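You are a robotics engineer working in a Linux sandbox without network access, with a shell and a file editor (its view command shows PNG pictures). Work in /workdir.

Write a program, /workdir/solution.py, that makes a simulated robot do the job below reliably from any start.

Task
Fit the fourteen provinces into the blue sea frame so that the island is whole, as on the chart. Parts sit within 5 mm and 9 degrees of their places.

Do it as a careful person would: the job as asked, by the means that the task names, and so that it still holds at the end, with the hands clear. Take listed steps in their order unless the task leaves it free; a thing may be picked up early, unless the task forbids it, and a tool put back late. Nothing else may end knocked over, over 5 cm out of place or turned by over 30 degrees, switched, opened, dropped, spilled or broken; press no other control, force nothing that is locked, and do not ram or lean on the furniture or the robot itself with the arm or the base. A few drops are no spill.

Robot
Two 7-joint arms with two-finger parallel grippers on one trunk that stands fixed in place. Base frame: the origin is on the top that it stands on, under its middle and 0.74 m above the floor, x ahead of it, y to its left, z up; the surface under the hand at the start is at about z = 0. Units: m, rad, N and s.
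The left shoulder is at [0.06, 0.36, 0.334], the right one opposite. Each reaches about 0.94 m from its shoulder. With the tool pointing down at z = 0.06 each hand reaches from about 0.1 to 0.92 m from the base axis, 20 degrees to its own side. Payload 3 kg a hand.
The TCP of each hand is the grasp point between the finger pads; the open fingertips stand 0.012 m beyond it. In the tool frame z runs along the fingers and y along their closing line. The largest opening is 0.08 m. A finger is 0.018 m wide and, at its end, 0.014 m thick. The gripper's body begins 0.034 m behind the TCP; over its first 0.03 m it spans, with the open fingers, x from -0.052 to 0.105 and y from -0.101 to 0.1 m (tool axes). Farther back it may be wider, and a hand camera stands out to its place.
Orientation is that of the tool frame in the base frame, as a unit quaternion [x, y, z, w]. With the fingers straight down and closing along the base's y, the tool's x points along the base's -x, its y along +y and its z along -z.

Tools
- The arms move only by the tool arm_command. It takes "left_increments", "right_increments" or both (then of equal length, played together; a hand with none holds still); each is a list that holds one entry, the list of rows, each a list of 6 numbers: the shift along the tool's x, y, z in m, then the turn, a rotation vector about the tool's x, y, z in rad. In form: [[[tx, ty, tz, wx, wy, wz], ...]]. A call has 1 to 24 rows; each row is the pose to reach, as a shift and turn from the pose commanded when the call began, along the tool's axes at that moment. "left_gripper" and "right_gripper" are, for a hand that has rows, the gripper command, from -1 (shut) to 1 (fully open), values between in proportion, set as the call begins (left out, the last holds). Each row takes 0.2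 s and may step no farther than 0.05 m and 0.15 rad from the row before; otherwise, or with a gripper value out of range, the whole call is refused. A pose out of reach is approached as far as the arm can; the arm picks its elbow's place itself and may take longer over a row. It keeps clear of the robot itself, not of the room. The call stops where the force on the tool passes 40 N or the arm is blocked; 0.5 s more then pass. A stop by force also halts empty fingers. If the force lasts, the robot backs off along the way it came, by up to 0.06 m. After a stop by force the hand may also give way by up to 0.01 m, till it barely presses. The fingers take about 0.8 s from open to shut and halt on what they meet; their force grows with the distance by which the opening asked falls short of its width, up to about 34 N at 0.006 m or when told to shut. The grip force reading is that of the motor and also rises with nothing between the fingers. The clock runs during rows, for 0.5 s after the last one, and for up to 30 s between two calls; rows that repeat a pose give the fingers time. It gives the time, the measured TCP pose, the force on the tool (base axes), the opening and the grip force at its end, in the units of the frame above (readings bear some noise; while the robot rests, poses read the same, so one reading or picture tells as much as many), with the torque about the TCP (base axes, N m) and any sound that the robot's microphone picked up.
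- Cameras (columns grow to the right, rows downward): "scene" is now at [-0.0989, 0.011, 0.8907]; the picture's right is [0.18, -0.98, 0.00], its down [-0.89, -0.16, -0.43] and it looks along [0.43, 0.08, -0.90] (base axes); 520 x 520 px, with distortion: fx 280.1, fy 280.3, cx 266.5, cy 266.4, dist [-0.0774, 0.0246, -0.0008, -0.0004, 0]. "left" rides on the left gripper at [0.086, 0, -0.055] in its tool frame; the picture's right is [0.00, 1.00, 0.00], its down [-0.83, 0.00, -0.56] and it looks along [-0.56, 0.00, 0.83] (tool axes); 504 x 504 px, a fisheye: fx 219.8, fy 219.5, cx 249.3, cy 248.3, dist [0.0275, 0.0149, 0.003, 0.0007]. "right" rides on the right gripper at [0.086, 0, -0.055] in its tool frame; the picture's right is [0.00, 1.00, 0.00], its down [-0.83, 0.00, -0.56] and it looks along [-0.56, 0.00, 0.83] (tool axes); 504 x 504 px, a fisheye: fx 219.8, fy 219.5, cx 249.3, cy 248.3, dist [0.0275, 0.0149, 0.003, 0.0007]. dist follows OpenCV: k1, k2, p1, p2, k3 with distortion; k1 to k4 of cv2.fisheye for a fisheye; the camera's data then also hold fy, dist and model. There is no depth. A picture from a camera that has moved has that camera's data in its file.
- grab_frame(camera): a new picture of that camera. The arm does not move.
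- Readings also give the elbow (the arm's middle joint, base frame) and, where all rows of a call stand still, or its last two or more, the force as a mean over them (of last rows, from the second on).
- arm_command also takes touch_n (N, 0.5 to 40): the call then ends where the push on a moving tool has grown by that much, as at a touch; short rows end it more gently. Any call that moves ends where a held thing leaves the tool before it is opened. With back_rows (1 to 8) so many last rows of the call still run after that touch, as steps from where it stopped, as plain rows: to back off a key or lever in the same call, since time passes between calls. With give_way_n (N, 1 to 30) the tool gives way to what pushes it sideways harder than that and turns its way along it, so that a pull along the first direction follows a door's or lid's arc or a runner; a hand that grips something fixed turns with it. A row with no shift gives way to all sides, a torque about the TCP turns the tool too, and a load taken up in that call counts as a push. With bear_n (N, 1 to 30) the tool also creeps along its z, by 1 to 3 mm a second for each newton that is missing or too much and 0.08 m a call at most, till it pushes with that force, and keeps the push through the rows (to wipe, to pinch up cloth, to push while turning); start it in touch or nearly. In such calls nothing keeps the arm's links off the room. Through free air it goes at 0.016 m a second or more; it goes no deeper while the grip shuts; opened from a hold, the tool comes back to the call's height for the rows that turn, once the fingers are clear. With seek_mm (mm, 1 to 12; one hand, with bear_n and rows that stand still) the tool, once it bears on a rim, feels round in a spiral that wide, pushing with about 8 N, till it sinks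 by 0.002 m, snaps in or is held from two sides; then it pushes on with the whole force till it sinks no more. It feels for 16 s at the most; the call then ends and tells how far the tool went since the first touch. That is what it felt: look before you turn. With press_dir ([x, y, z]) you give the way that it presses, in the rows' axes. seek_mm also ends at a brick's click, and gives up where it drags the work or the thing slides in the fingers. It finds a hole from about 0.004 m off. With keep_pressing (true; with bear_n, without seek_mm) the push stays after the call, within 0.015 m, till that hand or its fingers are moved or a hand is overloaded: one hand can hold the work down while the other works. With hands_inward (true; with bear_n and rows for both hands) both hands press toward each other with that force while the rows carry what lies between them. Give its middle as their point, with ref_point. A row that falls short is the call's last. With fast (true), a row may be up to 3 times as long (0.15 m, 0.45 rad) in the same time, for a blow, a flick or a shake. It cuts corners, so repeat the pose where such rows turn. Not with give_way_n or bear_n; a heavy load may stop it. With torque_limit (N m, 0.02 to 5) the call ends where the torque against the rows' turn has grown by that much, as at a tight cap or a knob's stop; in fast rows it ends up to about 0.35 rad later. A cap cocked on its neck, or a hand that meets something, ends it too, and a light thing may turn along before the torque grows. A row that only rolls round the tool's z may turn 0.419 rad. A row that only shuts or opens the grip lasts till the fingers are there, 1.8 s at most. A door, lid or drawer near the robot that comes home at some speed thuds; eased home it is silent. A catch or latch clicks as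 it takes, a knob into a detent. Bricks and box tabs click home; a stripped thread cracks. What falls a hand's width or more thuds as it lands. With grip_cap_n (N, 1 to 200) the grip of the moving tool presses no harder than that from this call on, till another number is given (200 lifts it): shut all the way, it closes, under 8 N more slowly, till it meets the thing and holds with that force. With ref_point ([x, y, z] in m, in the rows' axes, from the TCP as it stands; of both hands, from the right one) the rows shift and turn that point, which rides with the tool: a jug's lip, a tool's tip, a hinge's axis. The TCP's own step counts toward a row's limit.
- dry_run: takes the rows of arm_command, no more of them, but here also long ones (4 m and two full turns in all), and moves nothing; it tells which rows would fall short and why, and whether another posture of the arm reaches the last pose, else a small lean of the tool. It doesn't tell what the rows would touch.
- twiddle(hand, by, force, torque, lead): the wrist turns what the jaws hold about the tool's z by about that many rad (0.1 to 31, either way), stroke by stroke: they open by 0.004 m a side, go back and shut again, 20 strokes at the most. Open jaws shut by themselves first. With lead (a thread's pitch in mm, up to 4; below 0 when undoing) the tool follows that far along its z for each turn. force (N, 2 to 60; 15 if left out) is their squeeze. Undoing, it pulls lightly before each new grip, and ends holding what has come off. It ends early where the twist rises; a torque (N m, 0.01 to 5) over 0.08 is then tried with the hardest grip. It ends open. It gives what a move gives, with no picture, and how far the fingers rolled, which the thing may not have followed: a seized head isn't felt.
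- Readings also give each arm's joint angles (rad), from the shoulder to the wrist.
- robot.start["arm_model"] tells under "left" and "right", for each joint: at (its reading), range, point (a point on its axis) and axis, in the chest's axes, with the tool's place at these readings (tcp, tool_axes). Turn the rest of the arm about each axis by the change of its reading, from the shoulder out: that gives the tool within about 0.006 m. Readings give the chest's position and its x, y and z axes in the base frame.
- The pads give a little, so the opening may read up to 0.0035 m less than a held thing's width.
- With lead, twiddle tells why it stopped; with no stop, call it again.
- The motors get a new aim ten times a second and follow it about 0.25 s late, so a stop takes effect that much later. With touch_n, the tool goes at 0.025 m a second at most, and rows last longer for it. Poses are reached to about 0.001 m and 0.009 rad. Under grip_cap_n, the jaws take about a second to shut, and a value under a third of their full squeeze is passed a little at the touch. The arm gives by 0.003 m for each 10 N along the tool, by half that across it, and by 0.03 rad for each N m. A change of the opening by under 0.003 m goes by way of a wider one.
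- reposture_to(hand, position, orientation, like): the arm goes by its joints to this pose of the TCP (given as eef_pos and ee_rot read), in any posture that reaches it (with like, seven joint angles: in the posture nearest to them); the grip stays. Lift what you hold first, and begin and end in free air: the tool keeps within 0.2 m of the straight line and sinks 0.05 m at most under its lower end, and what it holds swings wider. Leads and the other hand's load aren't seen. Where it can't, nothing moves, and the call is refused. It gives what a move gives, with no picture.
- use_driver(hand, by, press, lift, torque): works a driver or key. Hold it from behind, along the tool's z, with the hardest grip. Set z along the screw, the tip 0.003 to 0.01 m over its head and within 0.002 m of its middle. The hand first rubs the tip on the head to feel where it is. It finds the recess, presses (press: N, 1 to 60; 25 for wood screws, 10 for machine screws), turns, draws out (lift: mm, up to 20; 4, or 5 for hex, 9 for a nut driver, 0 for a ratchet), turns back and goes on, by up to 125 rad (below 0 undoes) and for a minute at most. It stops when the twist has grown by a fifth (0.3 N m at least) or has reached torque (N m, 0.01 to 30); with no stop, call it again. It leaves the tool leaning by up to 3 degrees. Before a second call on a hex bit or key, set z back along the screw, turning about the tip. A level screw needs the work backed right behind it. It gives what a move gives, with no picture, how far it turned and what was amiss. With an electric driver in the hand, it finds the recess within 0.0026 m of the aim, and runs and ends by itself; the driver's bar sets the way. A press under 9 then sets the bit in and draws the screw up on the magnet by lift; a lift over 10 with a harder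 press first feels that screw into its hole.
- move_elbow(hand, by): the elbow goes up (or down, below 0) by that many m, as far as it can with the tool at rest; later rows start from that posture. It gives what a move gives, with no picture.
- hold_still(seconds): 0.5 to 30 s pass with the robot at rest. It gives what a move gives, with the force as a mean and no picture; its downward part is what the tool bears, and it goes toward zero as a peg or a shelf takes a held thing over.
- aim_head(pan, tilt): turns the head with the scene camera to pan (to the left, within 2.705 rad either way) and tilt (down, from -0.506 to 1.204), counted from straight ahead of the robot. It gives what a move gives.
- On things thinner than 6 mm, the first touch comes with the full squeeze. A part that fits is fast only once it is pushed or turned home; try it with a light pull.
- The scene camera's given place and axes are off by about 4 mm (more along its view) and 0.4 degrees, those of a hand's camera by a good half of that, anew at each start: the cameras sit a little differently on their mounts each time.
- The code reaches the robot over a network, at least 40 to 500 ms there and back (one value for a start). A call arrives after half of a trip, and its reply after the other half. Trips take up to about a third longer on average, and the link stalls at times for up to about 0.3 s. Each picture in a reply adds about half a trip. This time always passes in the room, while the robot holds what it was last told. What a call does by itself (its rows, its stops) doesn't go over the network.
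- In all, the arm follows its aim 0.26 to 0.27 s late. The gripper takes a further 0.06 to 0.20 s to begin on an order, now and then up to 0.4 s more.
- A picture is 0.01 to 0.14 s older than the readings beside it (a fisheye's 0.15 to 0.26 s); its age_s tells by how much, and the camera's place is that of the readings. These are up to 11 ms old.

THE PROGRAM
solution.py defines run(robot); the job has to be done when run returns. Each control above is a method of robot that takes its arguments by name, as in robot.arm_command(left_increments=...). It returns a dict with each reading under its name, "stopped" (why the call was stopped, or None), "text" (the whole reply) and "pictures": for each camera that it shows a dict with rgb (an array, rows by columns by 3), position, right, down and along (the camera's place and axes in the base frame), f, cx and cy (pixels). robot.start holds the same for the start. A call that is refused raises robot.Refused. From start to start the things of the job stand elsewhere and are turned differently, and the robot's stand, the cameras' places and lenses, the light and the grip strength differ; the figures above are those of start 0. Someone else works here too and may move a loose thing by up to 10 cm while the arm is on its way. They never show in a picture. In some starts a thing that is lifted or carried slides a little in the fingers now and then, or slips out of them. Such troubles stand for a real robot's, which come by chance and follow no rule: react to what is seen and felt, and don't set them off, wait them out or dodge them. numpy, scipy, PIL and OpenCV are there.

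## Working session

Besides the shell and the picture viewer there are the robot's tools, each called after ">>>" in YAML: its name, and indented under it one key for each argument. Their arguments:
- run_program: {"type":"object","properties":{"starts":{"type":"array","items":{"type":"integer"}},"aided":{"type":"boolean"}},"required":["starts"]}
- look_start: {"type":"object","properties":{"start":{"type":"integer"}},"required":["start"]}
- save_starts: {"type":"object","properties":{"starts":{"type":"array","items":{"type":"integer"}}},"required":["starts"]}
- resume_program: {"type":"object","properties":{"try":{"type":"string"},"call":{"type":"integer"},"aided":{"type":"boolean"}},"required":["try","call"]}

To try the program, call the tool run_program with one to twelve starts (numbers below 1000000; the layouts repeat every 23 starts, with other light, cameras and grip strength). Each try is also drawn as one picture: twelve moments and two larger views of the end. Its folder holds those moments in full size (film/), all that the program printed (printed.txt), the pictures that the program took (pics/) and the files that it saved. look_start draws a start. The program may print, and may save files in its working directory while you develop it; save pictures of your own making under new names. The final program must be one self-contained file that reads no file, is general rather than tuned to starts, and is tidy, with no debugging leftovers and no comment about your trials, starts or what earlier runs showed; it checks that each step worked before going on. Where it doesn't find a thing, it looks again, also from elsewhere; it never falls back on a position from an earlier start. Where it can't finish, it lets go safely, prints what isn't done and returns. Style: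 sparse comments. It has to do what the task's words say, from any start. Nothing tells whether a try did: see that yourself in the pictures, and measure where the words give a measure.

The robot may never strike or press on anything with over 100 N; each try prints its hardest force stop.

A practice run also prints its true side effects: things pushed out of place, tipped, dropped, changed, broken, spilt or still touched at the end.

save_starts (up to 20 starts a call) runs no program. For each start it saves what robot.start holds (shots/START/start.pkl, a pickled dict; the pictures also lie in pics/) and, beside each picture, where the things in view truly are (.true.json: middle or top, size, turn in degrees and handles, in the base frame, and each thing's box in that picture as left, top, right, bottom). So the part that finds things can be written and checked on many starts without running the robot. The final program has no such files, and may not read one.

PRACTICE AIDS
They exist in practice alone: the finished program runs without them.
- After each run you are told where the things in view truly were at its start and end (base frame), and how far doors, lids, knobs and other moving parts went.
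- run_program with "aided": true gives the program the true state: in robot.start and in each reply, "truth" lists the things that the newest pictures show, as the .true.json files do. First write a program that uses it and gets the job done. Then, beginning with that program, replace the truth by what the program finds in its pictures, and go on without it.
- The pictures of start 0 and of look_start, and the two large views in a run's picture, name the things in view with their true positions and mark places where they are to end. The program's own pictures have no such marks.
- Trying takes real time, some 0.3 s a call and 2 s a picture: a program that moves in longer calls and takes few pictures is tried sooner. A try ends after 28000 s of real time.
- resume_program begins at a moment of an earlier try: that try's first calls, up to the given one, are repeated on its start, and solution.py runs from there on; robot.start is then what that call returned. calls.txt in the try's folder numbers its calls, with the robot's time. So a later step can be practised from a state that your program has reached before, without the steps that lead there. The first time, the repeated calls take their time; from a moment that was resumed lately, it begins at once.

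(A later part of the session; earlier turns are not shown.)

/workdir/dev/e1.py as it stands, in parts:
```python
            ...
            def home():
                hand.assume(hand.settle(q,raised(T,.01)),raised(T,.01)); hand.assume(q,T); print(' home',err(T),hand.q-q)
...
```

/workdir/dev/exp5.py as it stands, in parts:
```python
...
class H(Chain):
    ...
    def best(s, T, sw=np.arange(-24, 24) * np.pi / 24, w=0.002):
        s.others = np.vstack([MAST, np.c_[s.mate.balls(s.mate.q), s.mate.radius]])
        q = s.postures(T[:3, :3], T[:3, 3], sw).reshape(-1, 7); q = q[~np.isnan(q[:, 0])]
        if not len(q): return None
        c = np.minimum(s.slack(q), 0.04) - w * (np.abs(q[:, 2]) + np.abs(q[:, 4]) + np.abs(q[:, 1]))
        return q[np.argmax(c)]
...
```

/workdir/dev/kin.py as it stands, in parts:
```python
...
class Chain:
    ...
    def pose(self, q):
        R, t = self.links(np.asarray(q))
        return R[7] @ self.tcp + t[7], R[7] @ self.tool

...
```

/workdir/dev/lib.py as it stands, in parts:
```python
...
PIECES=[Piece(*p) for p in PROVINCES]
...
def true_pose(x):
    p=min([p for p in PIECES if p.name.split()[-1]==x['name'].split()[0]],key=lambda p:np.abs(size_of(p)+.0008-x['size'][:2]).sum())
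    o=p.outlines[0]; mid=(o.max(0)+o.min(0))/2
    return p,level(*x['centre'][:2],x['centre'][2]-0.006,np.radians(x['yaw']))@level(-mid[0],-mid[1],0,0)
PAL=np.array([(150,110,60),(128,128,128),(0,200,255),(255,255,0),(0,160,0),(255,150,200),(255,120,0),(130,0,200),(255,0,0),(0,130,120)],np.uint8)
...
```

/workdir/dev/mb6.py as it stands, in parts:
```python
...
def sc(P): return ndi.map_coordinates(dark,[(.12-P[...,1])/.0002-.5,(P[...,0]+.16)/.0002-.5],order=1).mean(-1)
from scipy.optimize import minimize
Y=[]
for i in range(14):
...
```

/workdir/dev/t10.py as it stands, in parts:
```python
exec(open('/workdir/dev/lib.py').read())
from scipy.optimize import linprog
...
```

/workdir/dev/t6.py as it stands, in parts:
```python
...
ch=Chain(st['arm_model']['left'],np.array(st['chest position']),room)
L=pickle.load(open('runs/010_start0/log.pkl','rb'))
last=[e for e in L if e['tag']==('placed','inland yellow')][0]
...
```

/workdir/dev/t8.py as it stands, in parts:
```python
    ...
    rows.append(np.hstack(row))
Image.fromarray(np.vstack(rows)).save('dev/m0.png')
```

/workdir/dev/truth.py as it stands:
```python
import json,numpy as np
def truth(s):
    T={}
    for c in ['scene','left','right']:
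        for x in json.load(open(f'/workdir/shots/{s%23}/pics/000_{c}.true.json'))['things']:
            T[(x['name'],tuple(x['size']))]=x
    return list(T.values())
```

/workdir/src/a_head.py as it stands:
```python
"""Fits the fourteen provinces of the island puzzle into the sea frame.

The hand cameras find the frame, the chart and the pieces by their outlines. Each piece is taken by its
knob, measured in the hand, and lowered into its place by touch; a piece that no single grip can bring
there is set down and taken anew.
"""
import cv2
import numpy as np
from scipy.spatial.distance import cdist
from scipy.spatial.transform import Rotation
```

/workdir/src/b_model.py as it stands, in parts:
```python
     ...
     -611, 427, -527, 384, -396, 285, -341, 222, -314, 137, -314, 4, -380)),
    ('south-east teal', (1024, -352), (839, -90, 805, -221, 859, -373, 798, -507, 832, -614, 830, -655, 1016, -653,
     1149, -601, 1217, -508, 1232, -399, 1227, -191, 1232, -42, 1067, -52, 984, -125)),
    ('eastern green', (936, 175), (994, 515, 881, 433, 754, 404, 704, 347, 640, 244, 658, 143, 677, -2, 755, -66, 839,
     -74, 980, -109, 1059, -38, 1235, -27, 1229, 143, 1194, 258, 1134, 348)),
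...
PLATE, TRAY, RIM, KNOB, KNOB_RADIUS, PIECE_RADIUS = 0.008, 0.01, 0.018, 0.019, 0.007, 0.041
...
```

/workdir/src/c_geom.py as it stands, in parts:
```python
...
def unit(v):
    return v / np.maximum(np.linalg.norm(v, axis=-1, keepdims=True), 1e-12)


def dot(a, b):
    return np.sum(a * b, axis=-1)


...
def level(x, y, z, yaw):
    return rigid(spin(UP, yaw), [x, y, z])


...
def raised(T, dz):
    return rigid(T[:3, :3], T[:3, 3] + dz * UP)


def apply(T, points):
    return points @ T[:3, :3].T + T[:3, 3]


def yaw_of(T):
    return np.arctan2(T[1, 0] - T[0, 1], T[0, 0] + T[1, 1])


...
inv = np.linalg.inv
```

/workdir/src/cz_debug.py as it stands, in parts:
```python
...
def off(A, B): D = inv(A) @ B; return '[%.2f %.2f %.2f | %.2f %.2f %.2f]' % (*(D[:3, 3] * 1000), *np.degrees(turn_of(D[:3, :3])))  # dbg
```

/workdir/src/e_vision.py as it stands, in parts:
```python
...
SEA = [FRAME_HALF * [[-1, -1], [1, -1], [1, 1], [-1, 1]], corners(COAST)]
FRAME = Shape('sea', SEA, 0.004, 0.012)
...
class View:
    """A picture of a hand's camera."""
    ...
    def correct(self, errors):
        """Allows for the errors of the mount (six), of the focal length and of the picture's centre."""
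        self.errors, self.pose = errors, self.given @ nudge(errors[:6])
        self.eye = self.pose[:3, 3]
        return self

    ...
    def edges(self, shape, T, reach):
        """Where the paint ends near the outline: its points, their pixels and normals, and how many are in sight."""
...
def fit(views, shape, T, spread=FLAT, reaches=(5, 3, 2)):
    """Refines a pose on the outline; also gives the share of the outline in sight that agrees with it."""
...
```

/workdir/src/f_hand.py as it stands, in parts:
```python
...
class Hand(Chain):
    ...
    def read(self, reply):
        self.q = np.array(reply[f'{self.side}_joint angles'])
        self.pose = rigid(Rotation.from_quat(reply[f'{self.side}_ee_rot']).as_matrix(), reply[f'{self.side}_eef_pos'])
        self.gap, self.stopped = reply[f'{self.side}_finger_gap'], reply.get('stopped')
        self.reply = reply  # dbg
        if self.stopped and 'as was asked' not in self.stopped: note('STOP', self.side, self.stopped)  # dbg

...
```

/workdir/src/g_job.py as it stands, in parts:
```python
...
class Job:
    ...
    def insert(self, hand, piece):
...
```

```bash
cd /workdir && sed -i 's/TT=150/TT=420/; s/lee=2.2/lee=2.4/' dev/t10.py && (python3 dev/t10.py 5 > /tmp/a1 &) ; cat > dev/t11.py <<'E'
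exec(open('/workdir/dev/lib.py').read())
L=pickle.load(open('runs/010_start0/log.pkl','rb'))
F=level(0.332,0.088,RIM,np.radians(-88.6))
P={p.name:p for p in PIECES}
on=[]
for e in L:
    if not e['tag'] or e['tag'][0] not in('over','low','placed'): continue
    if e['tag'][0]=='placed' and e['tag'][1] in('south-east teal','eastern green'): on.append(e['tag'][1])
    if not on: continue
    v=View(e['pic'],e['gap'],e['tool']).correct(e['errors'])
    F,sh=fit([v],FRAME,F)
    out=[]
    for n in on:
        p=P[n]; H=raised(F@p.home,0.001)
        T,s=fit([v],p,H,[0.002,0.002,0,0,0,0.05],(3,2))
        out.append('%s %.2f n%d'%(off(H,T),s,len(v.edges(p,T,2)[0])))
    print(e['side'],e['tag'],'%.2f'%sh,*out)
E
python3 dev/t11.py
```

```text
left ('placed', 'south-east teal') 0.84 [-1.31 0.43 0.00 | 0.00 0.00 -0.10] 0.92 n127
left ('over', 'eastern green') 0.85 [-0.12 -0.06 0.00 | 0.00 0.00 -3.76] 0.23 n30
left ('low', 'eastern green') 0.84 [-1.36 -0.40 0.00 | 0.00 0.00 -1.00] 0.38 n17
left ('placed', 'eastern green') 0.90 [-1.15 -0.03 0.00 | 0.00 0.00 -0.38] 0.69 n72 [-0.32 0.61 0.00 | 0.00 0.00 0.05] 0.46 n63
right ('over', 'western purple') 0.86 [-1.51 -0.05 0.00 | 0.00 0.00 -0.15] 0.78 n54 [-0.64 0.23 0.00 | 0.00 0.00 -0.50] 0.81 n47
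right ('low', 'western purple') 0.89 [-0.76 0.17 0.00 | 0.00 0.00 0.04] 0.62 n25 [-0.12 0.43 0.00 | 0.00 0.00 -0.33] 0.85 n34
right ('placed', 'western purple') 0.91 [-0.56 -0.14 0.00 | 0.00 0.00 -0.10] 0.75 n57 [0.19 0.12 0.00 | 0.00 0.00 -0.38] 0.79 n52
left ('over', 'inland teal') 0.87 [-1.03 -0.32 0.00 | 0.00 0.00 -0.39] 0.60 n102 [-0.07 -0.03 0.00 | 0.00 0.00 -0.13] 0.50 n63
left ('low', 'inland teal') 0.72 [-0.82 0.27 0.00 | 0.00 0.00 -0.37] 0.78 n101 [-0.04 0.58 0.00 | 0.00 0.00 -0.05] 0.42 n45
left ('placed', 'inland teal') 0.90 [-0.97 0.15 0.00 | 0.00 0.00 -0.47] 0.58 n93 [-0.03 0.28 0.00 | 0.00 0.00 -0.17] 0.50 n63
left ('over', 'eastern purple') 0.88 [-1.34 1.28 0.00 | 0.00 0.00 0.58] 0.26 n35 [-0.07 0.33 0.00 | 0.00 0.00 0.20] 0.39 n42
left ('low', 'eastern purple') 0.90 [-2.08 0.80 0.00 | 0.00 0.00 1.89] 0.15 n17 [-0.14 0.67 0.00 | 0.00 0.00 0.23] 0.29 n13
left ('placed', 'eastern purple') 0.93 [-0.72 0.24 0.00 | 0.00 0.00 -0.71] 0.45 n73 [-0.16 0.68 0.00 | 0.00 0.00 1.07] 0.20 n18
left ('over', 'inland yellow') 0.88 [0.11 -0.05 0.00 | 0.00 0.00 -0.35] 0.07 n4 [-0.02 0.03 0.00 | 0.00 0.00 0.03] 0.02 n1
left ('low', 'inland yellow') 0.90 [-0.00 0.07 0.00 | 0.00 0.00 -0.71] 0.20 n8 [0.00 -0.00 0.00 | 0.00 0.00 -0.00] 0.00 n0
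left ('placed', 'inland yellow') 0.90 [0.31 -1.25 0.00 | 0.00 0.00 -0.90] 0.34 n16 [0.63 -1.52 0.00 | 0.00 0.00 -0.59] 0.59 n27
right ('over', 'north-east pink') 0.90 [2.54 -3.85 0.00 | 0.00 0.00 -2.63] 0.08 n7 [-0.00 -0.00 0.00 | 0.00 0.00 0.00] 0.00 n0
right ('low', 'north-east pink') 0.74 [0.19 -0.68 0.00 | 0.00 0.00 -1.50] 0.39 n24 [0.02 0.22 0.00 | 0.00 0.00 -0.08] 0.03 n1
right ('placed', 'north-east pink') 0.91 [0.49 -0.70 0.00 | 0.00 0.00 -0.17] 0.43 n29 [0.57 -1.40 0.00 | 0.00 0.00 -0.93] 0.51 n42
```

```bash
cd /workdir && cat > dev/t11.py <<'E'
exec(open('/workdir/dev/lib.py').read())
print([(x['name'],x['size'],x['centre']) for x in truth(0) if 'frame' in x['name'] or 'teal' in x['name']])
L=pickle.load(open('runs/010_start0/log.pkl','rb'))
F=level(0.332,0.088,RIM,np.radians(-88.6))
P={p.name:p for p in PIECES}
on=[];V={}
for e in L:
    if not e['tag'] or e['tag'][0] not in('over','low','placed'): continue
    if e['tag'][0]=='placed' and e['tag'][1] in('south-east teal','eastern green'): on.append(e['tag'][1])
    if not on: continue
    if e['tag']==('over','eastern purple'): break
    v=View(e['pic'],e['gap'],e['tool']).correct(e['errors'])
    F,sh=fit([v],FRAME,F)
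    F6,_=fit([v],FRAME,F,[.003,.003,.003,.02,.02,.02])
    print(e['side'],e['tag'],off(F,F6))
    v.pose=inv(F6)@v.pose; v.eye=v.pose[:3,3]
    if e['tag'][1]!='eastern green' or e['tag'][0]=='placed':
        for n in on: V.setdefault(n,[]).append(v)
for n,vs in V.items():
    p=P[n]; H=p.home@level(-.001*(n[0]=='s'),0,0.0005,0)
    T,s=fit(vs,p,H,[0.002,0.002,0.003,0,0,0.05],(3,2,2)); print(n,off(p.home,T),s)
    for v in vs: print('   ',off(T,fit([v],p,T,[0.002,0.002,0,0,0,0.05],(2,2))[0]))
E
python3 dev/t11.py
```

```text
[('blue sea frame', [0.28, 0.2, 0.018], [0.337, 0.09, 0.009]), ('teal province piece', [0.063, 0.062, 0.027], [0.572, 0.387, 0.014]), ('teal province piece', [0.044, 0.062, 0.027], [0.286, -0.108, 0.014])]
left ('placed', 'south-east teal') [0.05 -0.05 0.12 | -0.08 0.10 0.02]
left ('over', 'eastern green') [0.29 -0.03 -0.31 | -0.08 -0.03 0.05]
left ('low', 'eastern green') [0.17 0.03 -0.12 | -0.09 -0.02 0.02]
left ('placed', 'eastern green') [0.45 -0.05 -0.34 | -0.06 0.04 0.07]
right ('over', 'western purple') [-0.38 -0.12 -0.27 | 0.11 -0.05 -0.11]
right ('low', 'western purple') [-0.05 -0.04 0.08 | 0.05 -0.07 0.05]
right ('placed', 'western purple') [0.03 -0.07 0.10 | 0.07 -0.05 0.02]
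left ('over', 'inland teal') [-0.10 -0.01 0.05 | -0.01 -0.04 -0.00]
left ('low', 'inland teal') [-0.26 -0.04 0.44 | -0.02 -0.03 -0.01]
left ('placed', 'inland teal') [-0.07 -0.02 0.15 | -0.07 -0.01 -0.01]
south-east teal [-1.11 0.03 1.17 | 0.00 0.00 -0.30] 0.5392535392535392
    [-0.23 0.33 0.00 | 0.00 0.00 0.21]
    [-0.45 -0.35 0.00 | 0.00 0.00 -0.19]
    [0.08 0.22 0.00 | 0.00 0.00 0.29]
    [0.18 0.33 0.00 | 0.00 0.00 0.34]
    [0.38 -0.04 0.00 | 0.00 0.00 0.21]
    [0.01 -0.28 0.00 | 0.00 0.00 0.03]
    [-0.05 0.11 0.00 | 0.00 0.00 0.14]
    [-0.03 -0.03 0.00 | 0.00 0.00 -0.18]
eastern green [0.02 0.39 0.67 | 0.00 0.00 -0.07] 0.5015479876160991
    [-0.57 -0.21 0.00 | 0.00 0.00 -0.01]
    [-0.18 0.21 0.00 | 0.00 0.00 0.17]
    [-0.01 -0.01 0.00 | 0.00 0.00 -0.28]
    [0.19 -0.26 0.00 | 0.00 0.00 -0.39]
    [0.13 -0.15 0.00 | 0.00 0.00 -0.04]
    [0.09 0.06 0.00 | 0.00 0.00 0.01]
    [0.09 0.11 0.00 | 0.00 0.00 -0.03]
```

```bash
cd /workdir && cat > src/ez_tray.py <<'E'

# In mm: the gap between painted faces as drawn, and where the wood touches; a turn counts at ARM from the knob.
DRAWN, TOUCHING, ARM = 1.6, 0.8, 30


class Tray:
    """The gaps between the provinces, and to the coast, as linear functions of their shifts from home."""

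    def __init__(self, pieces):
        self.pieces = pieces
        knobs = [1000 * piece.home[:2, 3] for piece in pieces] + [np.zeros(2)]
        outlines = [1000 * piece.outlines[0] + knob for piece, knob in zip(pieces, knobs)] + [1000 * SEA[1]]
        gaps, rates = [], []
        for i, j in permutations(range(len(outlines)), 2):
            edge = np.roll(outlines[j], -1, 0) - outlines[j]
            reach = outlines[i][:, None] - outlines[j]
            along = np.clip(dot(reach, edge) / dot(edge, edge), 0, 1)
            across = reach - along[..., None] * edge
            gap = np.linalg.norm(across, axis=-1)
            facing = (along > 0) & (along < 1) | (gap == gap.min(1, keepdims=True))
            for corner, side in zip(*np.nonzero(facing & (gap < 4))):
                rate, (nx, ny) = np.zeros((len(outlines), 3)), unit(across[corner, side])
                for k, sign in ((i, 1), (j, -1)):
                    x, y = (outlines[i][corner] - knobs[k]) / ARM
                    rate[k] = sign * np.array([nx, ny, x * ny - y * nx])
                gaps.append(gap[corner, side] if gap[corner, side] > 2 else DRAWN)
                rates.append(rate[:-1])
        self.gaps, self.rates = np.array(gaps), np.array(rates)

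    def way_in(self, piece):
        """Where in the frame a piece goes down most freely, and where it then leaves most room for those to come."""
        waiting = sorted((k for k, p in enumerate(self.pieces) if p.seat is None), key=lambda k: self.pieces[k] is not piece)
        gaps = self.gaps.copy()
        for k, other in enumerate(self.pieces):
            if other.seat is not None:
                D = inv(other.home) @ other.seat
                gaps += self.rates[:, k] @ [1000 * D[0, 3], 1000 * D[1, 3], ARM * yaw_of(D)]
        open_ = self.rates[:, waiting].any((1, 2))
        gaps, rates = gaps[open_], self.rates[open_][:, waiting]
        involved = rates.any(2)
        later = (involved & (np.cumsum(involved[:, ::-1], 1)[:, ::-1] == 1))[..., None]
        resting, entering = (np.hstack(pair).reshape(len(gaps), -1)
                             for pair in ((rates, 0 * rates), (rates * ~later, rates * later)))

        def cost(x):
            seats, entries = np.split(x, 2)
            risk = np.exp((TOUCHING - gaps - entering @ x) / 0.5)
            squeeze = np.maximum(TOUCHING - 0.2 - gaps - resting @ x, 0)
            pull = np.r_[0.03 * seats, 0.004 * entries]
            return (risk.sum() + 20 * squeeze @ squeeze + pull @ x,
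                    -risk @ entering / 0.5 - 40 * squeeze @ resting + 2 * pull)
        limits = np.r_[[2.2, 2.2, 1.2] * len(waiting), [4.5, 4.5, 1.5] * len(waiting)]
        x = minimize(cost, 0 * limits, jac=True, bounds=np.c_[-limits, limits]).x
        self.play = (gaps + entering @ x)[later[:, 0, 0]].min() - TOUCHING  # dbg
        return [piece.home @ level(dx / 1000, dy / 1000, 0, turn / ARM) for dx, dy, turn in x.reshape(2, -1, 3)[::-1, 0]]
E
python3 - <<'E'
s=open('/workdir/src/a_head.py').read()
s=s.replace("import cv2\n","from itertools import permutations\n\nimport cv2\n").replace("from scipy.spatial.distance","from scipy.optimize import minimize\nfrom scipy.spatial.distance")
open('/workdir/src/a_head.py','w').write(s)
E
cat > dev/t9.py <<'E'
exec(open('/workdir/dev/lib.py').read())
def vec(p,T): D=inv(p.home)@T; return np.array([1000*D[0,3],1000*D[1,3],ARM*yaw_of(D)])
def sim(order,noise=0,rng=None,verbose=False):
    ps=[PIECES[i] for i in order]; tray=Tray(ps)
    for p in ps: p.seat=None
    out=[]; X=np.zeros((14,3))
    for k,p in enumerate(ps):
        e,r=tray.way_in(p)
        X[k]=aim=vec(p,r)+(rng.normal(0,noise,3)*[1,1,.6] if noise else 0)
        # contact: the held piece is stiff, the others get pushed
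        use=~tray.rates[:,k+1:].any((1,2)); A=tray.rates[use][:,:k+1].reshape(use.sum(),-1); g=tray.gaps[use]
        x0=X[:k+1].ravel().copy(); w=np.r_[np.ones(3*k),30*np.ones(3)]
        def c(x):
            s=np.maximum(TOUCHING-g-A@x,0); return 3000*s@s+w@(x-x0)**2, -6000*s@A+2*w*(x-x0)
        X[:k+1]=minimize(c,x0,jac=True,method='L-BFGS-B').x.reshape(-1,3)
        for q,x in zip(ps[:k+1],X): q.seat=q.home@level(x[0]/1000,x[1]/1000,0,x[2]/ARM)
        out.append(tray.play)
        if verbose: print('%-18s play %.2f'%(p.name,tray.play),off(p.home,e),off(p.home,r),off(p.home,p.seat))
    return np.array(out)
if __name__=='__main__':
  for order in (range(14),[6, 10, 7, 13, 5, 11, 9, 12, 2, 3, 4, 1, 8, 0])+tuple(eval(a) for a in sys.argv[1:]):
    t=time.time(); sim(order,verbose=True); print(time.time()-t)
    rng=np.random.default_rng(0)
    R=np.array([sim(order,0.45,rng) for _ in range(10)]); print(R.mean(0).round(2),'\n',R.min(0).round(2))
E
OMP_NUM_THREADS=1 python3 dev/t9.py; cat /tmp/a1
```

```text
south-west pink    play 2.78 [3.08 1.74 0.00 | 0.00 0.00 1.61] [-0.66 -0.78 0.00 | 0.00 0.00 -0.49] [-0.52 -0.61 0.00 | 0.00 0.00 -0.42]
western orange     play 0.96 [1.88 0.58 0.00 | 0.00 0.00 -1.27] [-0.98 0.23 0.00 | 0.00 0.00 0.02] [-0.79 0.17 0.00 | 0.00 0.00 0.02]
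north-west yellow  play 2.25 [3.81 -2.01 0.00 | 0.00 0.00 -2.37] [-0.96 0.36 0.00 | 0.00 0.00 0.01] [-0.76 0.29 0.00 | 0.00 0.00 -0.01]
inland red         play 2.17 [3.21 -2.28 0.00 | 0.00 0.00 0.66] [-1.33 1.14 0.00 | 0.00 0.00 -0.03] [-1.24 1.05 0.00 | 0.00 0.00 -0.04]
southern orange    play 1.60 [3.09 2.16 0.00 | 0.00 0.00 0.34] [-0.10 -1.01 0.00 | 0.00 0.00 -0.01] [-0.06 -0.80 0.00 | 0.00 0.00 -0.01]
southern red       play 1.98 [3.35 4.00 0.00 | 0.00 0.00 0.67] [-1.04 -1.03 0.00 | 0.00 0.00 -0.01] [-1.04 -0.91 0.00 | 0.00 0.00 -0.10]
south-east teal    play 2.83 [-2.43 2.37 0.00 | 0.00 0.00 -0.21] [1.00 -0.14 0.00 | 0.00 0.00 0.01] [0.79 -0.11 0.00 | 0.00 0.00 -0.01]
eastern green      play 2.12 [-4.07 2.55 0.00 | 0.00 0.00 1.66] [1.14 -0.28 0.00 | 0.00 0.00 -1.56] [0.93 -0.34 0.00 | 0.00 0.00 -1.51]
western purple     play 0.80 [-0.02 0.05 0.00 | 0.00 0.00 0.33] [-0.63 -0.14 0.00 | 0.00 0.00 -0.27] [-0.63 -0.14 0.00 | 0.00 0.00 -0.27]
inland teal        play 2.33 [2.70 2.68 0.00 | 0.00 0.00 0.03] [-1.45 -0.84 0.00 | 0.00 0.00 -0.64] [-1.43 -0.82 0.00 | 0.00 0.00 -0.63]
eastern purple     play 0.73 [-0.27 -0.04 0.00 | 0.00 0.00 -0.16] [0.45 -1.12 0.00 | 0.00 0.00 -0.79] [0.44 -0.94 0.00 | 0.00 0.00 -0.91]
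inland yellow      play 2.44 [-1.28 2.85 0.00 | 0.00 0.00 -1.69] [0.58 -1.88 0.00 | 0.00 0.00 0.37] [0.57 -1.68 0.00 | 0.00 0.00 0.47]
northern green     play 0.44 [0.80 -0.15 0.00 | 0.00 0.00 -1.01] [-1.51 0.35 0.00 | 0.00 0.00 0.00] [-1.49 0.35 0.00 | 0.00 0.00 0.01]
north-east pink    play 0.94 [-0.56 -0.17 0.00 | 0.00 0.00 0.31] [0.00 0.00 0.00 | 0.00 0.00 0.00] [0.00 0.00 0.00 | 0.00 0.00 0.00]
1.9151687622070312
[2.78 0.87 2.28 2.19 1.62 2.02 2.82 2.16 0.61 2.2  0.59 2.36 0.51 0.86] 
 [2.78 0.61 2.2  2.08 1.39 1.88 2.82 2.04 0.4  2.   0.36 1.96 0.25 0.44]
south-east teal    play 2.83 [-2.42 2.37 0.00 | 0.00 0.00 -0.18] [0.75 -0.13 0.00 | 0.00 0.00 -0.05] [0.75 -0.13 0.00 | 0.00 0.00 -0.05]
eastern purple     play 2.45 [-2.15 2.55 0.00 | 0.00 0.00 -0.34] [0.65 -1.16 0.00 | 0.00 0.00 -1.09] [0.65 -0.96 0.00 | 0.00 0.00 -1.10]
eastern green      play 0.86 [-3.82 4.50 0.00 | 0.00 0.00 1.77] [0.96 -1.12 0.00 | 0.00 0.00 0.01] [0.81 -1.10 0.00 | 0.00 0.00 -0.16]
north-east pink    play 1.82 [-3.86 -1.36 0.00 | 0.00 0.00 2.86] [0.95 0.47 0.00 | 0.00 0.00 -1.65] [0.84 0.29 0.00 | 0.00 0.00 -1.55]
southern red       play 2.16 [-4.25 0.87 0.00 | 0.00 0.00 -1.86] [1.07 -0.43 0.00 | 0.00 0.00 0.26] [0.95 -0.27 0.00 | 0.00 0.00 0.17]
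inland yellow      play 1.18 [-2.97 -0.78 0.00 | 0.00 0.00 0.47] [1.59 0.30 0.00 | 0.00 0.00 0.03] [1.50 0.28 0.00 | 0.00 0.00 -0.09]
inland teal        play 1.51 [-4.50 2.60 0.00 | 0.00 0.00 0.47] [2.05 0.21 0.00 | 0.00 0.00 0.25] [2.05 0.21 0.00 | 0.00 0.00 0.25]
northern green     play 1.66 [-4.50 -1.23 0.00 | 0.00 0.00 -2.26] [1.75 0.36 0.00 | 0.00 0.00 -0.05] [1.67 0.34 0.00 | 0.00 0.00 -0.11]
north-west yellow  play 1.14 [-0.06 -3.32 0.00 | 0.00 0.00 2.38] [0.19 0.97 0.00 | 0.00 0.00 -0.68] [0.18 0.77 0.00 | 0.00 0.00 -0.65]
inland red         play 1.74 [-2.01 -2.44 0.00 | 0.00 0.00 -1.35] [1.77 1.33 0.00 | 0.00 0.00 0.24] [1.76 1.27 0.00 | 0.00 0.00 0.25]
southern orange    play 2.31 [-3.25 3.03 0.00 | 0.00 0.00 -0.41] [1.85 -0.92 0.00 | 0.00 0.00 0.23] [1.83 -0.72 0.00 | 0.00 0.00 0.24]
western orange     play 1.96 [0.30 -3.30 0.00 | 0.00 0.00 2.86] [0.58 1.45 0.00 | 0.00 0.00 -0.91] [0.68 1.26 0.00 | 0.00 0.00 -0.84]
western purple     play 1.27 [0.83 0.11 0.00 | 0.00 0.00 -0.20] [2.20 1.34 0.00 | 0.00 0.00 0.23] [2.20 1.33 0.00 | 0.00 0.00 0.22]
south-west pink    play 1.17 [0.96 0.41 0.00 | 0.00 0.00 -0.17] [0.00 0.00 0.00 | 0.00 0.00 0.00] [0.00 0.00 0.00 | 0.00 0.00 0.00]
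2.125295400619507
[2.83 2.41 0.89 1.62 2.13 1.06 1.4  1.73 0.99 1.76 2.26 1.82 1.02 0.95] 
 [2.83 2.21 0.78 1.43 2.08 0.72 0.96 1.39 0.7  1.42 2.16 1.38 0.52 0.68]
```

```bash
cd /workdir && cat > dev/t12.py <<'E'
exec(open('/workdir/dev/lib.py').read())
tray=Tray(PIECES); base=tray.rates.copy()
import scipy.sparse as sp
from scipy.stats import norm
def value(order):
    rates=base[:,order]; gaps=tray.gaps; involved=rates.any(2)
    later=(involved&(np.cumsum(involved[:,::-1],1)[:,::-1]==1))[...,None]
    resting,entering=(np.hstack(pair).reshape(len(gaps),-1) for pair in ((rates,0*rates),(rates*~later,rates*later)))
    def cost(x):
        seats,entries=np.split(x,2)
        risk=np.exp((TOUCHING-gaps-entering@x)/0.5); squeeze=np.maximum(TOUCHING-gaps-resting@x,0); pull=np.r_[0.03*seats,0.004*entries]
        return risk.sum()+20*squeeze@squeeze+pull@x,-risk@entering/0.5-40*squeeze@resting+2*pull
    limits=np.r_[[2.2,2.2,1.2]*14,[4.5,4.5,1.5]*14]
    x=minimize(cost,0*limits,jac=True,bounds=np.c_[-limits,limits],options=dict(ftol=1e-6)).x
    g=gaps+entering@x-TOUCHING
    play=np.array([g[later[:,k,0]].min() for k in range(14)])
    soft=np.array([-0.3*np.log(np.exp(-g[later[:,k,0]]/.3).sum()) for k in range(14)])
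    return np.exp(-soft/0.45).sum(),play
rng=np.random.default_rng(int(sys.argv[1])); o=eval(sys.argv[2]); s,pl=value(o); best=(s,o,pl); print(best,flush=True)
t0=time.time();TT=500;n_=0
while time.time()-t0<TT:
    n=list(o);x=n.pop(rng.integers(14));n.insert(rng.integers(14),x);n_+=1
    s2,pl=value(n)
    if s2<s-0.15*(1-(time.time()-t0)/TT)*np.log(rng.random()):
        o,s=n,s2
        if s<best[0]: best=(s,o,pl)
print(n_,best[0],[int(i) for i in best[1]]);[print('  %-18s %.2f'%(PIECES[i].name,p)) for i,p in zip(best[1],best[2])]
E
export OMP_NUM_THREADS=1; python3 dev/t12.py 0 "[6, 10, 7, 13, 5, 11, 9, 12, 2, 3, 4, 1, 8, 0]" > /tmp/b0 & python3 dev/t12.py 1 "[6, 10, 7, 5, 4, 0, 1, 13, 8, 11, 9, 12, 2, 3]" > /tmp/b1; wait; cat /tmp/a1 /tmp/b0 /tmp/b1
```

```text
(np.float64(1.6619156941853972), [6, 10, 7, 13, 5, 11, 9, 12, 2, 3, 4, 1, 8, 0], array([2.8157, 2.4547, 0.8063, 1.7843, 2.1734, 1.1763, 1.4652, 1.6273, 1.0741, 1.5459, 2.3236, 1.8953, 1.3235, 1.1497]))
(np.float64(2.118048023925212), [6, 10, 7, 5, 4, 0, 1, 13, 8, 11, 9, 12, 2, 3], array([2.8136, 2.4362, 0.9142, 2.1094, 2.3011, 1.1218, 1.0423, 1.7392, 1.3769, 1.0594, 1.2004, 1.3649, 1.2509, 1.473 ]))Traceback (most recent call last):
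  File "/workdir/dev/t12.py", line 23, in <module>
    s2,pl=value(n)
          ~~~~~^^^
  File "/workdir/dev/t12.py", line 16, in value
    play=np.array([g[later[:,k,0]].min() for k in range(14)])
                   ~~~~~~~~~~~~~~~~~~~^^
    return umr_minimum(a, axis, None, out, keepdims, initial, where)
ValueError: zero-size array to reduction operation minimum which has no identity
Traceback (most recent call last):
  File "/workdir/dev/t12.py", line 23, in <module>
    s2,pl=value(n)
          ~~~~~^^^
  File "/workdir/dev/t12.py", line 16, in value
    play=np.array([g[later[:,k,0]].min() for k in range(14)])
                   ~~~~~~~~~~~~~~~~~~~^^
ValueError: zero-size array to reduction operation minimum which has no identity
```

```bash
cd /workdir && sed -i 's/g\[later\[:,k,0\]\].min()/g[later[:,k,0]].min(initial=4)/; s/\/.3).sum())/\/.3).sum()+1e-6)/' dev/t12.py && export OMP_NUM_THREADS=1; python3 dev/t12.py 0 "[6, 10, 7, 13, 5, 11, 9, 12, 2, 3, 4, 1, 8, 0]" > /tmp/b0 & python3 /workdir/dev/t12.py 1 "[6, 10, 7, 5, 4, 0, 1, 13, 8, 11, 9, 12, 2, 3]" > /tmp/b1; wait; cat /tmp/a1 /tmp/b0 /tmp/b1; cat /workdir/dev/mkmodel.py
```

```text
509 [1.6 1.6 1.6 1.6]
(29.2505897096494, array([2.    , 1.0856, 2.    , 2.    , 1.7901, 2.    , 2.    , 2.    , 0.9865, 2.    , 0.9865, 2.    , 0.9865, 0.9965])) 0.046595096588134766
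31.84642514362456 [6, 10, 7, 13, 11, 5, 9, 4, 12, 2, 3, 8, 0, 1]
  south-east teal    2.00
  eastern purple     2.00
  eastern green      1.22
  north-east pink    2.00
  inland yellow      1.45
  southern red       2.00
  inland teal        1.76
  southern orange    2.00
  northern green     2.00
  north-west yellow  1.54
  inland red         1.60
  western purple     1.39
  south-west pink    1.45
  western orange     1.22
(np.float64(1.661965143017585), [6, 10, 7, 13, 5, 11, 9, 12, 2, 3, 4, 1, 8, 0], array([2.8157, 2.4547, 0.8063, 1.7843, 2.1734, 1.1763, 1.4652, 1.6273, 1.0741, 1.5459, 2.3236, 1.8953, 1.3235, 1.1497]))
4507 1.5576676298363827 [6, 10, 7, 5, 13, 11, 9, 12, 2, 3, 4, 8, 1, 0]
  south-east teal    2.83
  eastern purple     2.43
  eastern green      1.00
  southern red       2.07
  north-east pink    1.79
  inland yellow      1.18
  inland teal        1.57
  northern green     1.71
  north-west yellow  1.12
  inland red         1.34
  southern orange    2.19
  western purple     1.25
  western orange     0.98
  south-west pink    1.06
(np.float64(2.1180928879578467), [6, 10, 7, 5, 4, 0, 1, 13, 8, 11, 9, 12, 2, 3], array([2.8136, 2.4362, 0.9142, 2.1094, 2.3011, 1.1218, 1.0423, 1.7392, 1.3769, 1.0594, 1.2004, 1.3649, 1.2509, 1.473 ]))
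4091 2.1170372062575606 [6, 10, 7, 5, 4, 0, 13, 1, 8, 11, 9, 12, 2, 3]
  south-east teal    2.84
  eastern purple     2.43
  eastern green      0.91
  southern red       2.11
  southern orange    2.30
  south-west pink    1.12
  north-east pink    1.74
  western orange     1.04
  western purple     1.38
  inland yellow      1.06
  inland teal        1.20
  northern green     1.36
  north-west yellow  1.25
  inland red         1.47
import pickle, numpy as np, textwrap
Q,K,coast,R,names=pickle.load(open('dev/model.pkl','rb'))
order=[9,3,0,5,10,11,13,8,4,6,12,7,1,2]
label={0:'north-west',1:'northern',2:'north-east',3:'western',4:'western',5:'inland',6:'inland',7:'inland',8:'eastern',9:'south-west',10:'southern',11:'southern',12:'eastern',13:'south-east'}
I=lambda a: ', '.join(str(int(round(v*1e4))) for v in np.ravel(a))
out=['# The puzzle as the chart draws it, in tenths of a mm from the middle of the frame: the coast, and for each',
'# province its name, knob and outline.']
out+=textwrap.wrap('COAST = ('+I(coast)+')',118,subsequent_indent='    ')
out+=['PROVINCES = [']
for i in order:
    out+=textwrap.wrap(f"('{label[i]} {names[i]}', ({I(K[i])}), ({I(Q[i])})),",118,initial_indent='    ',subsequent_indent='     ')
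out[-1]=out[-1][:-1]+']'
open('src/b_model.py','w').write('\n'.join(out)+'''
FRAME_HALF = np.array([0.1395, 0.0995])
PLATE, TRAY, RIM, KNOB, KNOB_RADIUS, PIECE_RADIUS = 0.008, 0.01, 0.018, 0.019, 0.007, 0.041
CHART_HALF_WIDTH, CHART_DEPTH, CHART_HEIGHT, CHART_LEAN = 0.21, 0.195, 0.27, np.radians(60)
CHART_SCALE, CHART_MIDDLE = 1.307, 0.144
# Logarithms of red and of blue over green, less those of the bare wood.
TINTS = {'wood': (0, 0), 'grey': (-0.24, 0.33), 'sea': (-0.64, 0.5), 'yellow': (-0.07, -0.39),
         'green': (-0.47, -0.15), 'pink': (0.11, 0.4), 'orange': (0.19, -0.29), 'purple': (0.04, 0.68),
         'red': (0.47, 0.15), 'teal': (-0.73, 0.24)}
COLOURS = list(TINTS)

''')
print(R)
```

```bash
cd /workdir && sed -i 's/^label=/order=[order[i] for i in [6, 10, 7, 5, 13, 11, 9, 12, 2, 3, 4, 8, 1, 0]]\nlabel=/; s/= 0.008, 0.01, 0.018/= 0.008, 0.011, 0.018/; s/^# province its name, knob and outline.*//; s/province its name, knob and outline\./province its name, knob and outline, in the order that gives each the most room./' dev/mkmodel.py && python3 dev/mkmodel.py && head -12 src/b_model.py && cat > dev/t13.py <<'E'
exec(open('/workdir/dev/lib.py').read())
from PIL import Image
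def layout(s):
    T=truth(s)
    f=[x for x in T if 'frame' in x['name']]
    F=level(*f[0]['centre'][:2],RIM,np.radians(f[0]['yaw'])) if f else None
    c=[x for x in T if 'chart' in x['name']]
    C=level(*c[0]['centre'][:2],0,np.radians(c[0]['yaw']))@level(0,-0.0965,0,0) if c else None
    return F,C,dict((p.name,T_) for p,T_ in (true_pose(x) for x in T if 'province piece' in x['name']))
if __name__=='__main__':
  ims=[]
  for s in map(int,sys.argv[1:]):
    F,C,P=layout(s); im=np.full((600,800,3),255,np.uint8); k=700
    px=lambda p:np.int32(np.stack([(0.8-p[...,1])*k,(0.76-p[...,0])*k],-1))
    def poly(T,o,c): cv2.polylines(im,[px(apply(T,np.c_[o,0*o[:,0]]))],True,c,1,cv2.LINE_AA)
    for o in SEA: poly(F,o,(0,120,255))
    for p in PIECES:
        poly(F@p.home,p.outlines[0],(200,200,200)); cv2.circle(im,px((F@p.home)[:3,3]),4,(150,150,150))
        if p.name in P: poly(P[p.name],p.outlines[0],tuple(int(v*.8) for v in PAL[p.colour])); cv2.circle(im,px(P[p.name][:3,3]),5,(0,0,0))
    for y in(.36,-.36):
        for r in (.086,.132,.155): cv2.circle(im,px(np.array([.06,y])),int(r*k),(0,0,0) if r<.1 else (255,150,150))
    cv2.circle(im,px(np.zeros(2)),int(.036*k),(0,0,0))
    if C is not None: poly(C,np.array([[-.21,0],[.21,0],[.21,.193],[-.21,.193]]),(0,0,0))
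    cv2.putText(im,f'{s} {len(P)}',(5,20),0,.7,(0,0,0)); ims.append(im)
  Image.fromarray(np.vstack([np.hstack(ims[i:i+2]) for i in range(0,len(ims),2)])).save('dev/m0.png')
E
python3 dev/t13.py 11 17 7 15
```

```text
[[-0.13944068 -0.09936982]
 [ 0.13944068 -0.09936982]
 [ 0.13944068  0.09936982]
 [-0.13944068  0.09936982]]
# The puzzle as the chart draws it, in tenths of a mm from the middle of the frame: the coast, and for each
# province its name, knob and outline, in the order that gives each the most room.
COAST = (-1224, -2, -1175, 151, -1083, 260, -957, 333, -828, 383, -738, 429, -695, 492, -678, 602, -656, 709, -583,
    811, -455, 860, -300, 853, -132, 815, 44, 785, 218, 788, 542, 856, 709, 856, 836, 807, 920, 718, 1016, 524, 1075,
    442, 1146, 361, 1211, 262, 1245, 146, 1251, -4, 1244, -188, 1249, -403, 1231, -518, 1159, -615, 1021, -669, 842,
    -672, 520, -623, 417, -639, 222, -783, 51, -845, -142, -861, -285, -830, -409, -777, -517, -739, -641, -723, -790,
    -718, -969, -697, -1110, -641, -1203, -546, -1244, -425, -1250, -296, -1244, -163)
PROVINCES = [
    ('south-east teal', (1024, -352), (839, -90, 805, -221, 859, -373, 798, -507, 832, -614, 830, -655, 1016, -653,
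     1149, -601, 1217, -508, 1232, -399, 1227, -191, 1232, -42, 1067, -52, 984, -125)),
    ('eastern purple', (604, -330), (498, -26, 422, -126, 375, -232, 297, -331, 397, -388, 440, -522, 446, -618, 519,
     -606, 813, -646, 817, -613, 783, -507, 844, -373, 790, -221, 825, -87, 750, -80, 667, -12)),
```

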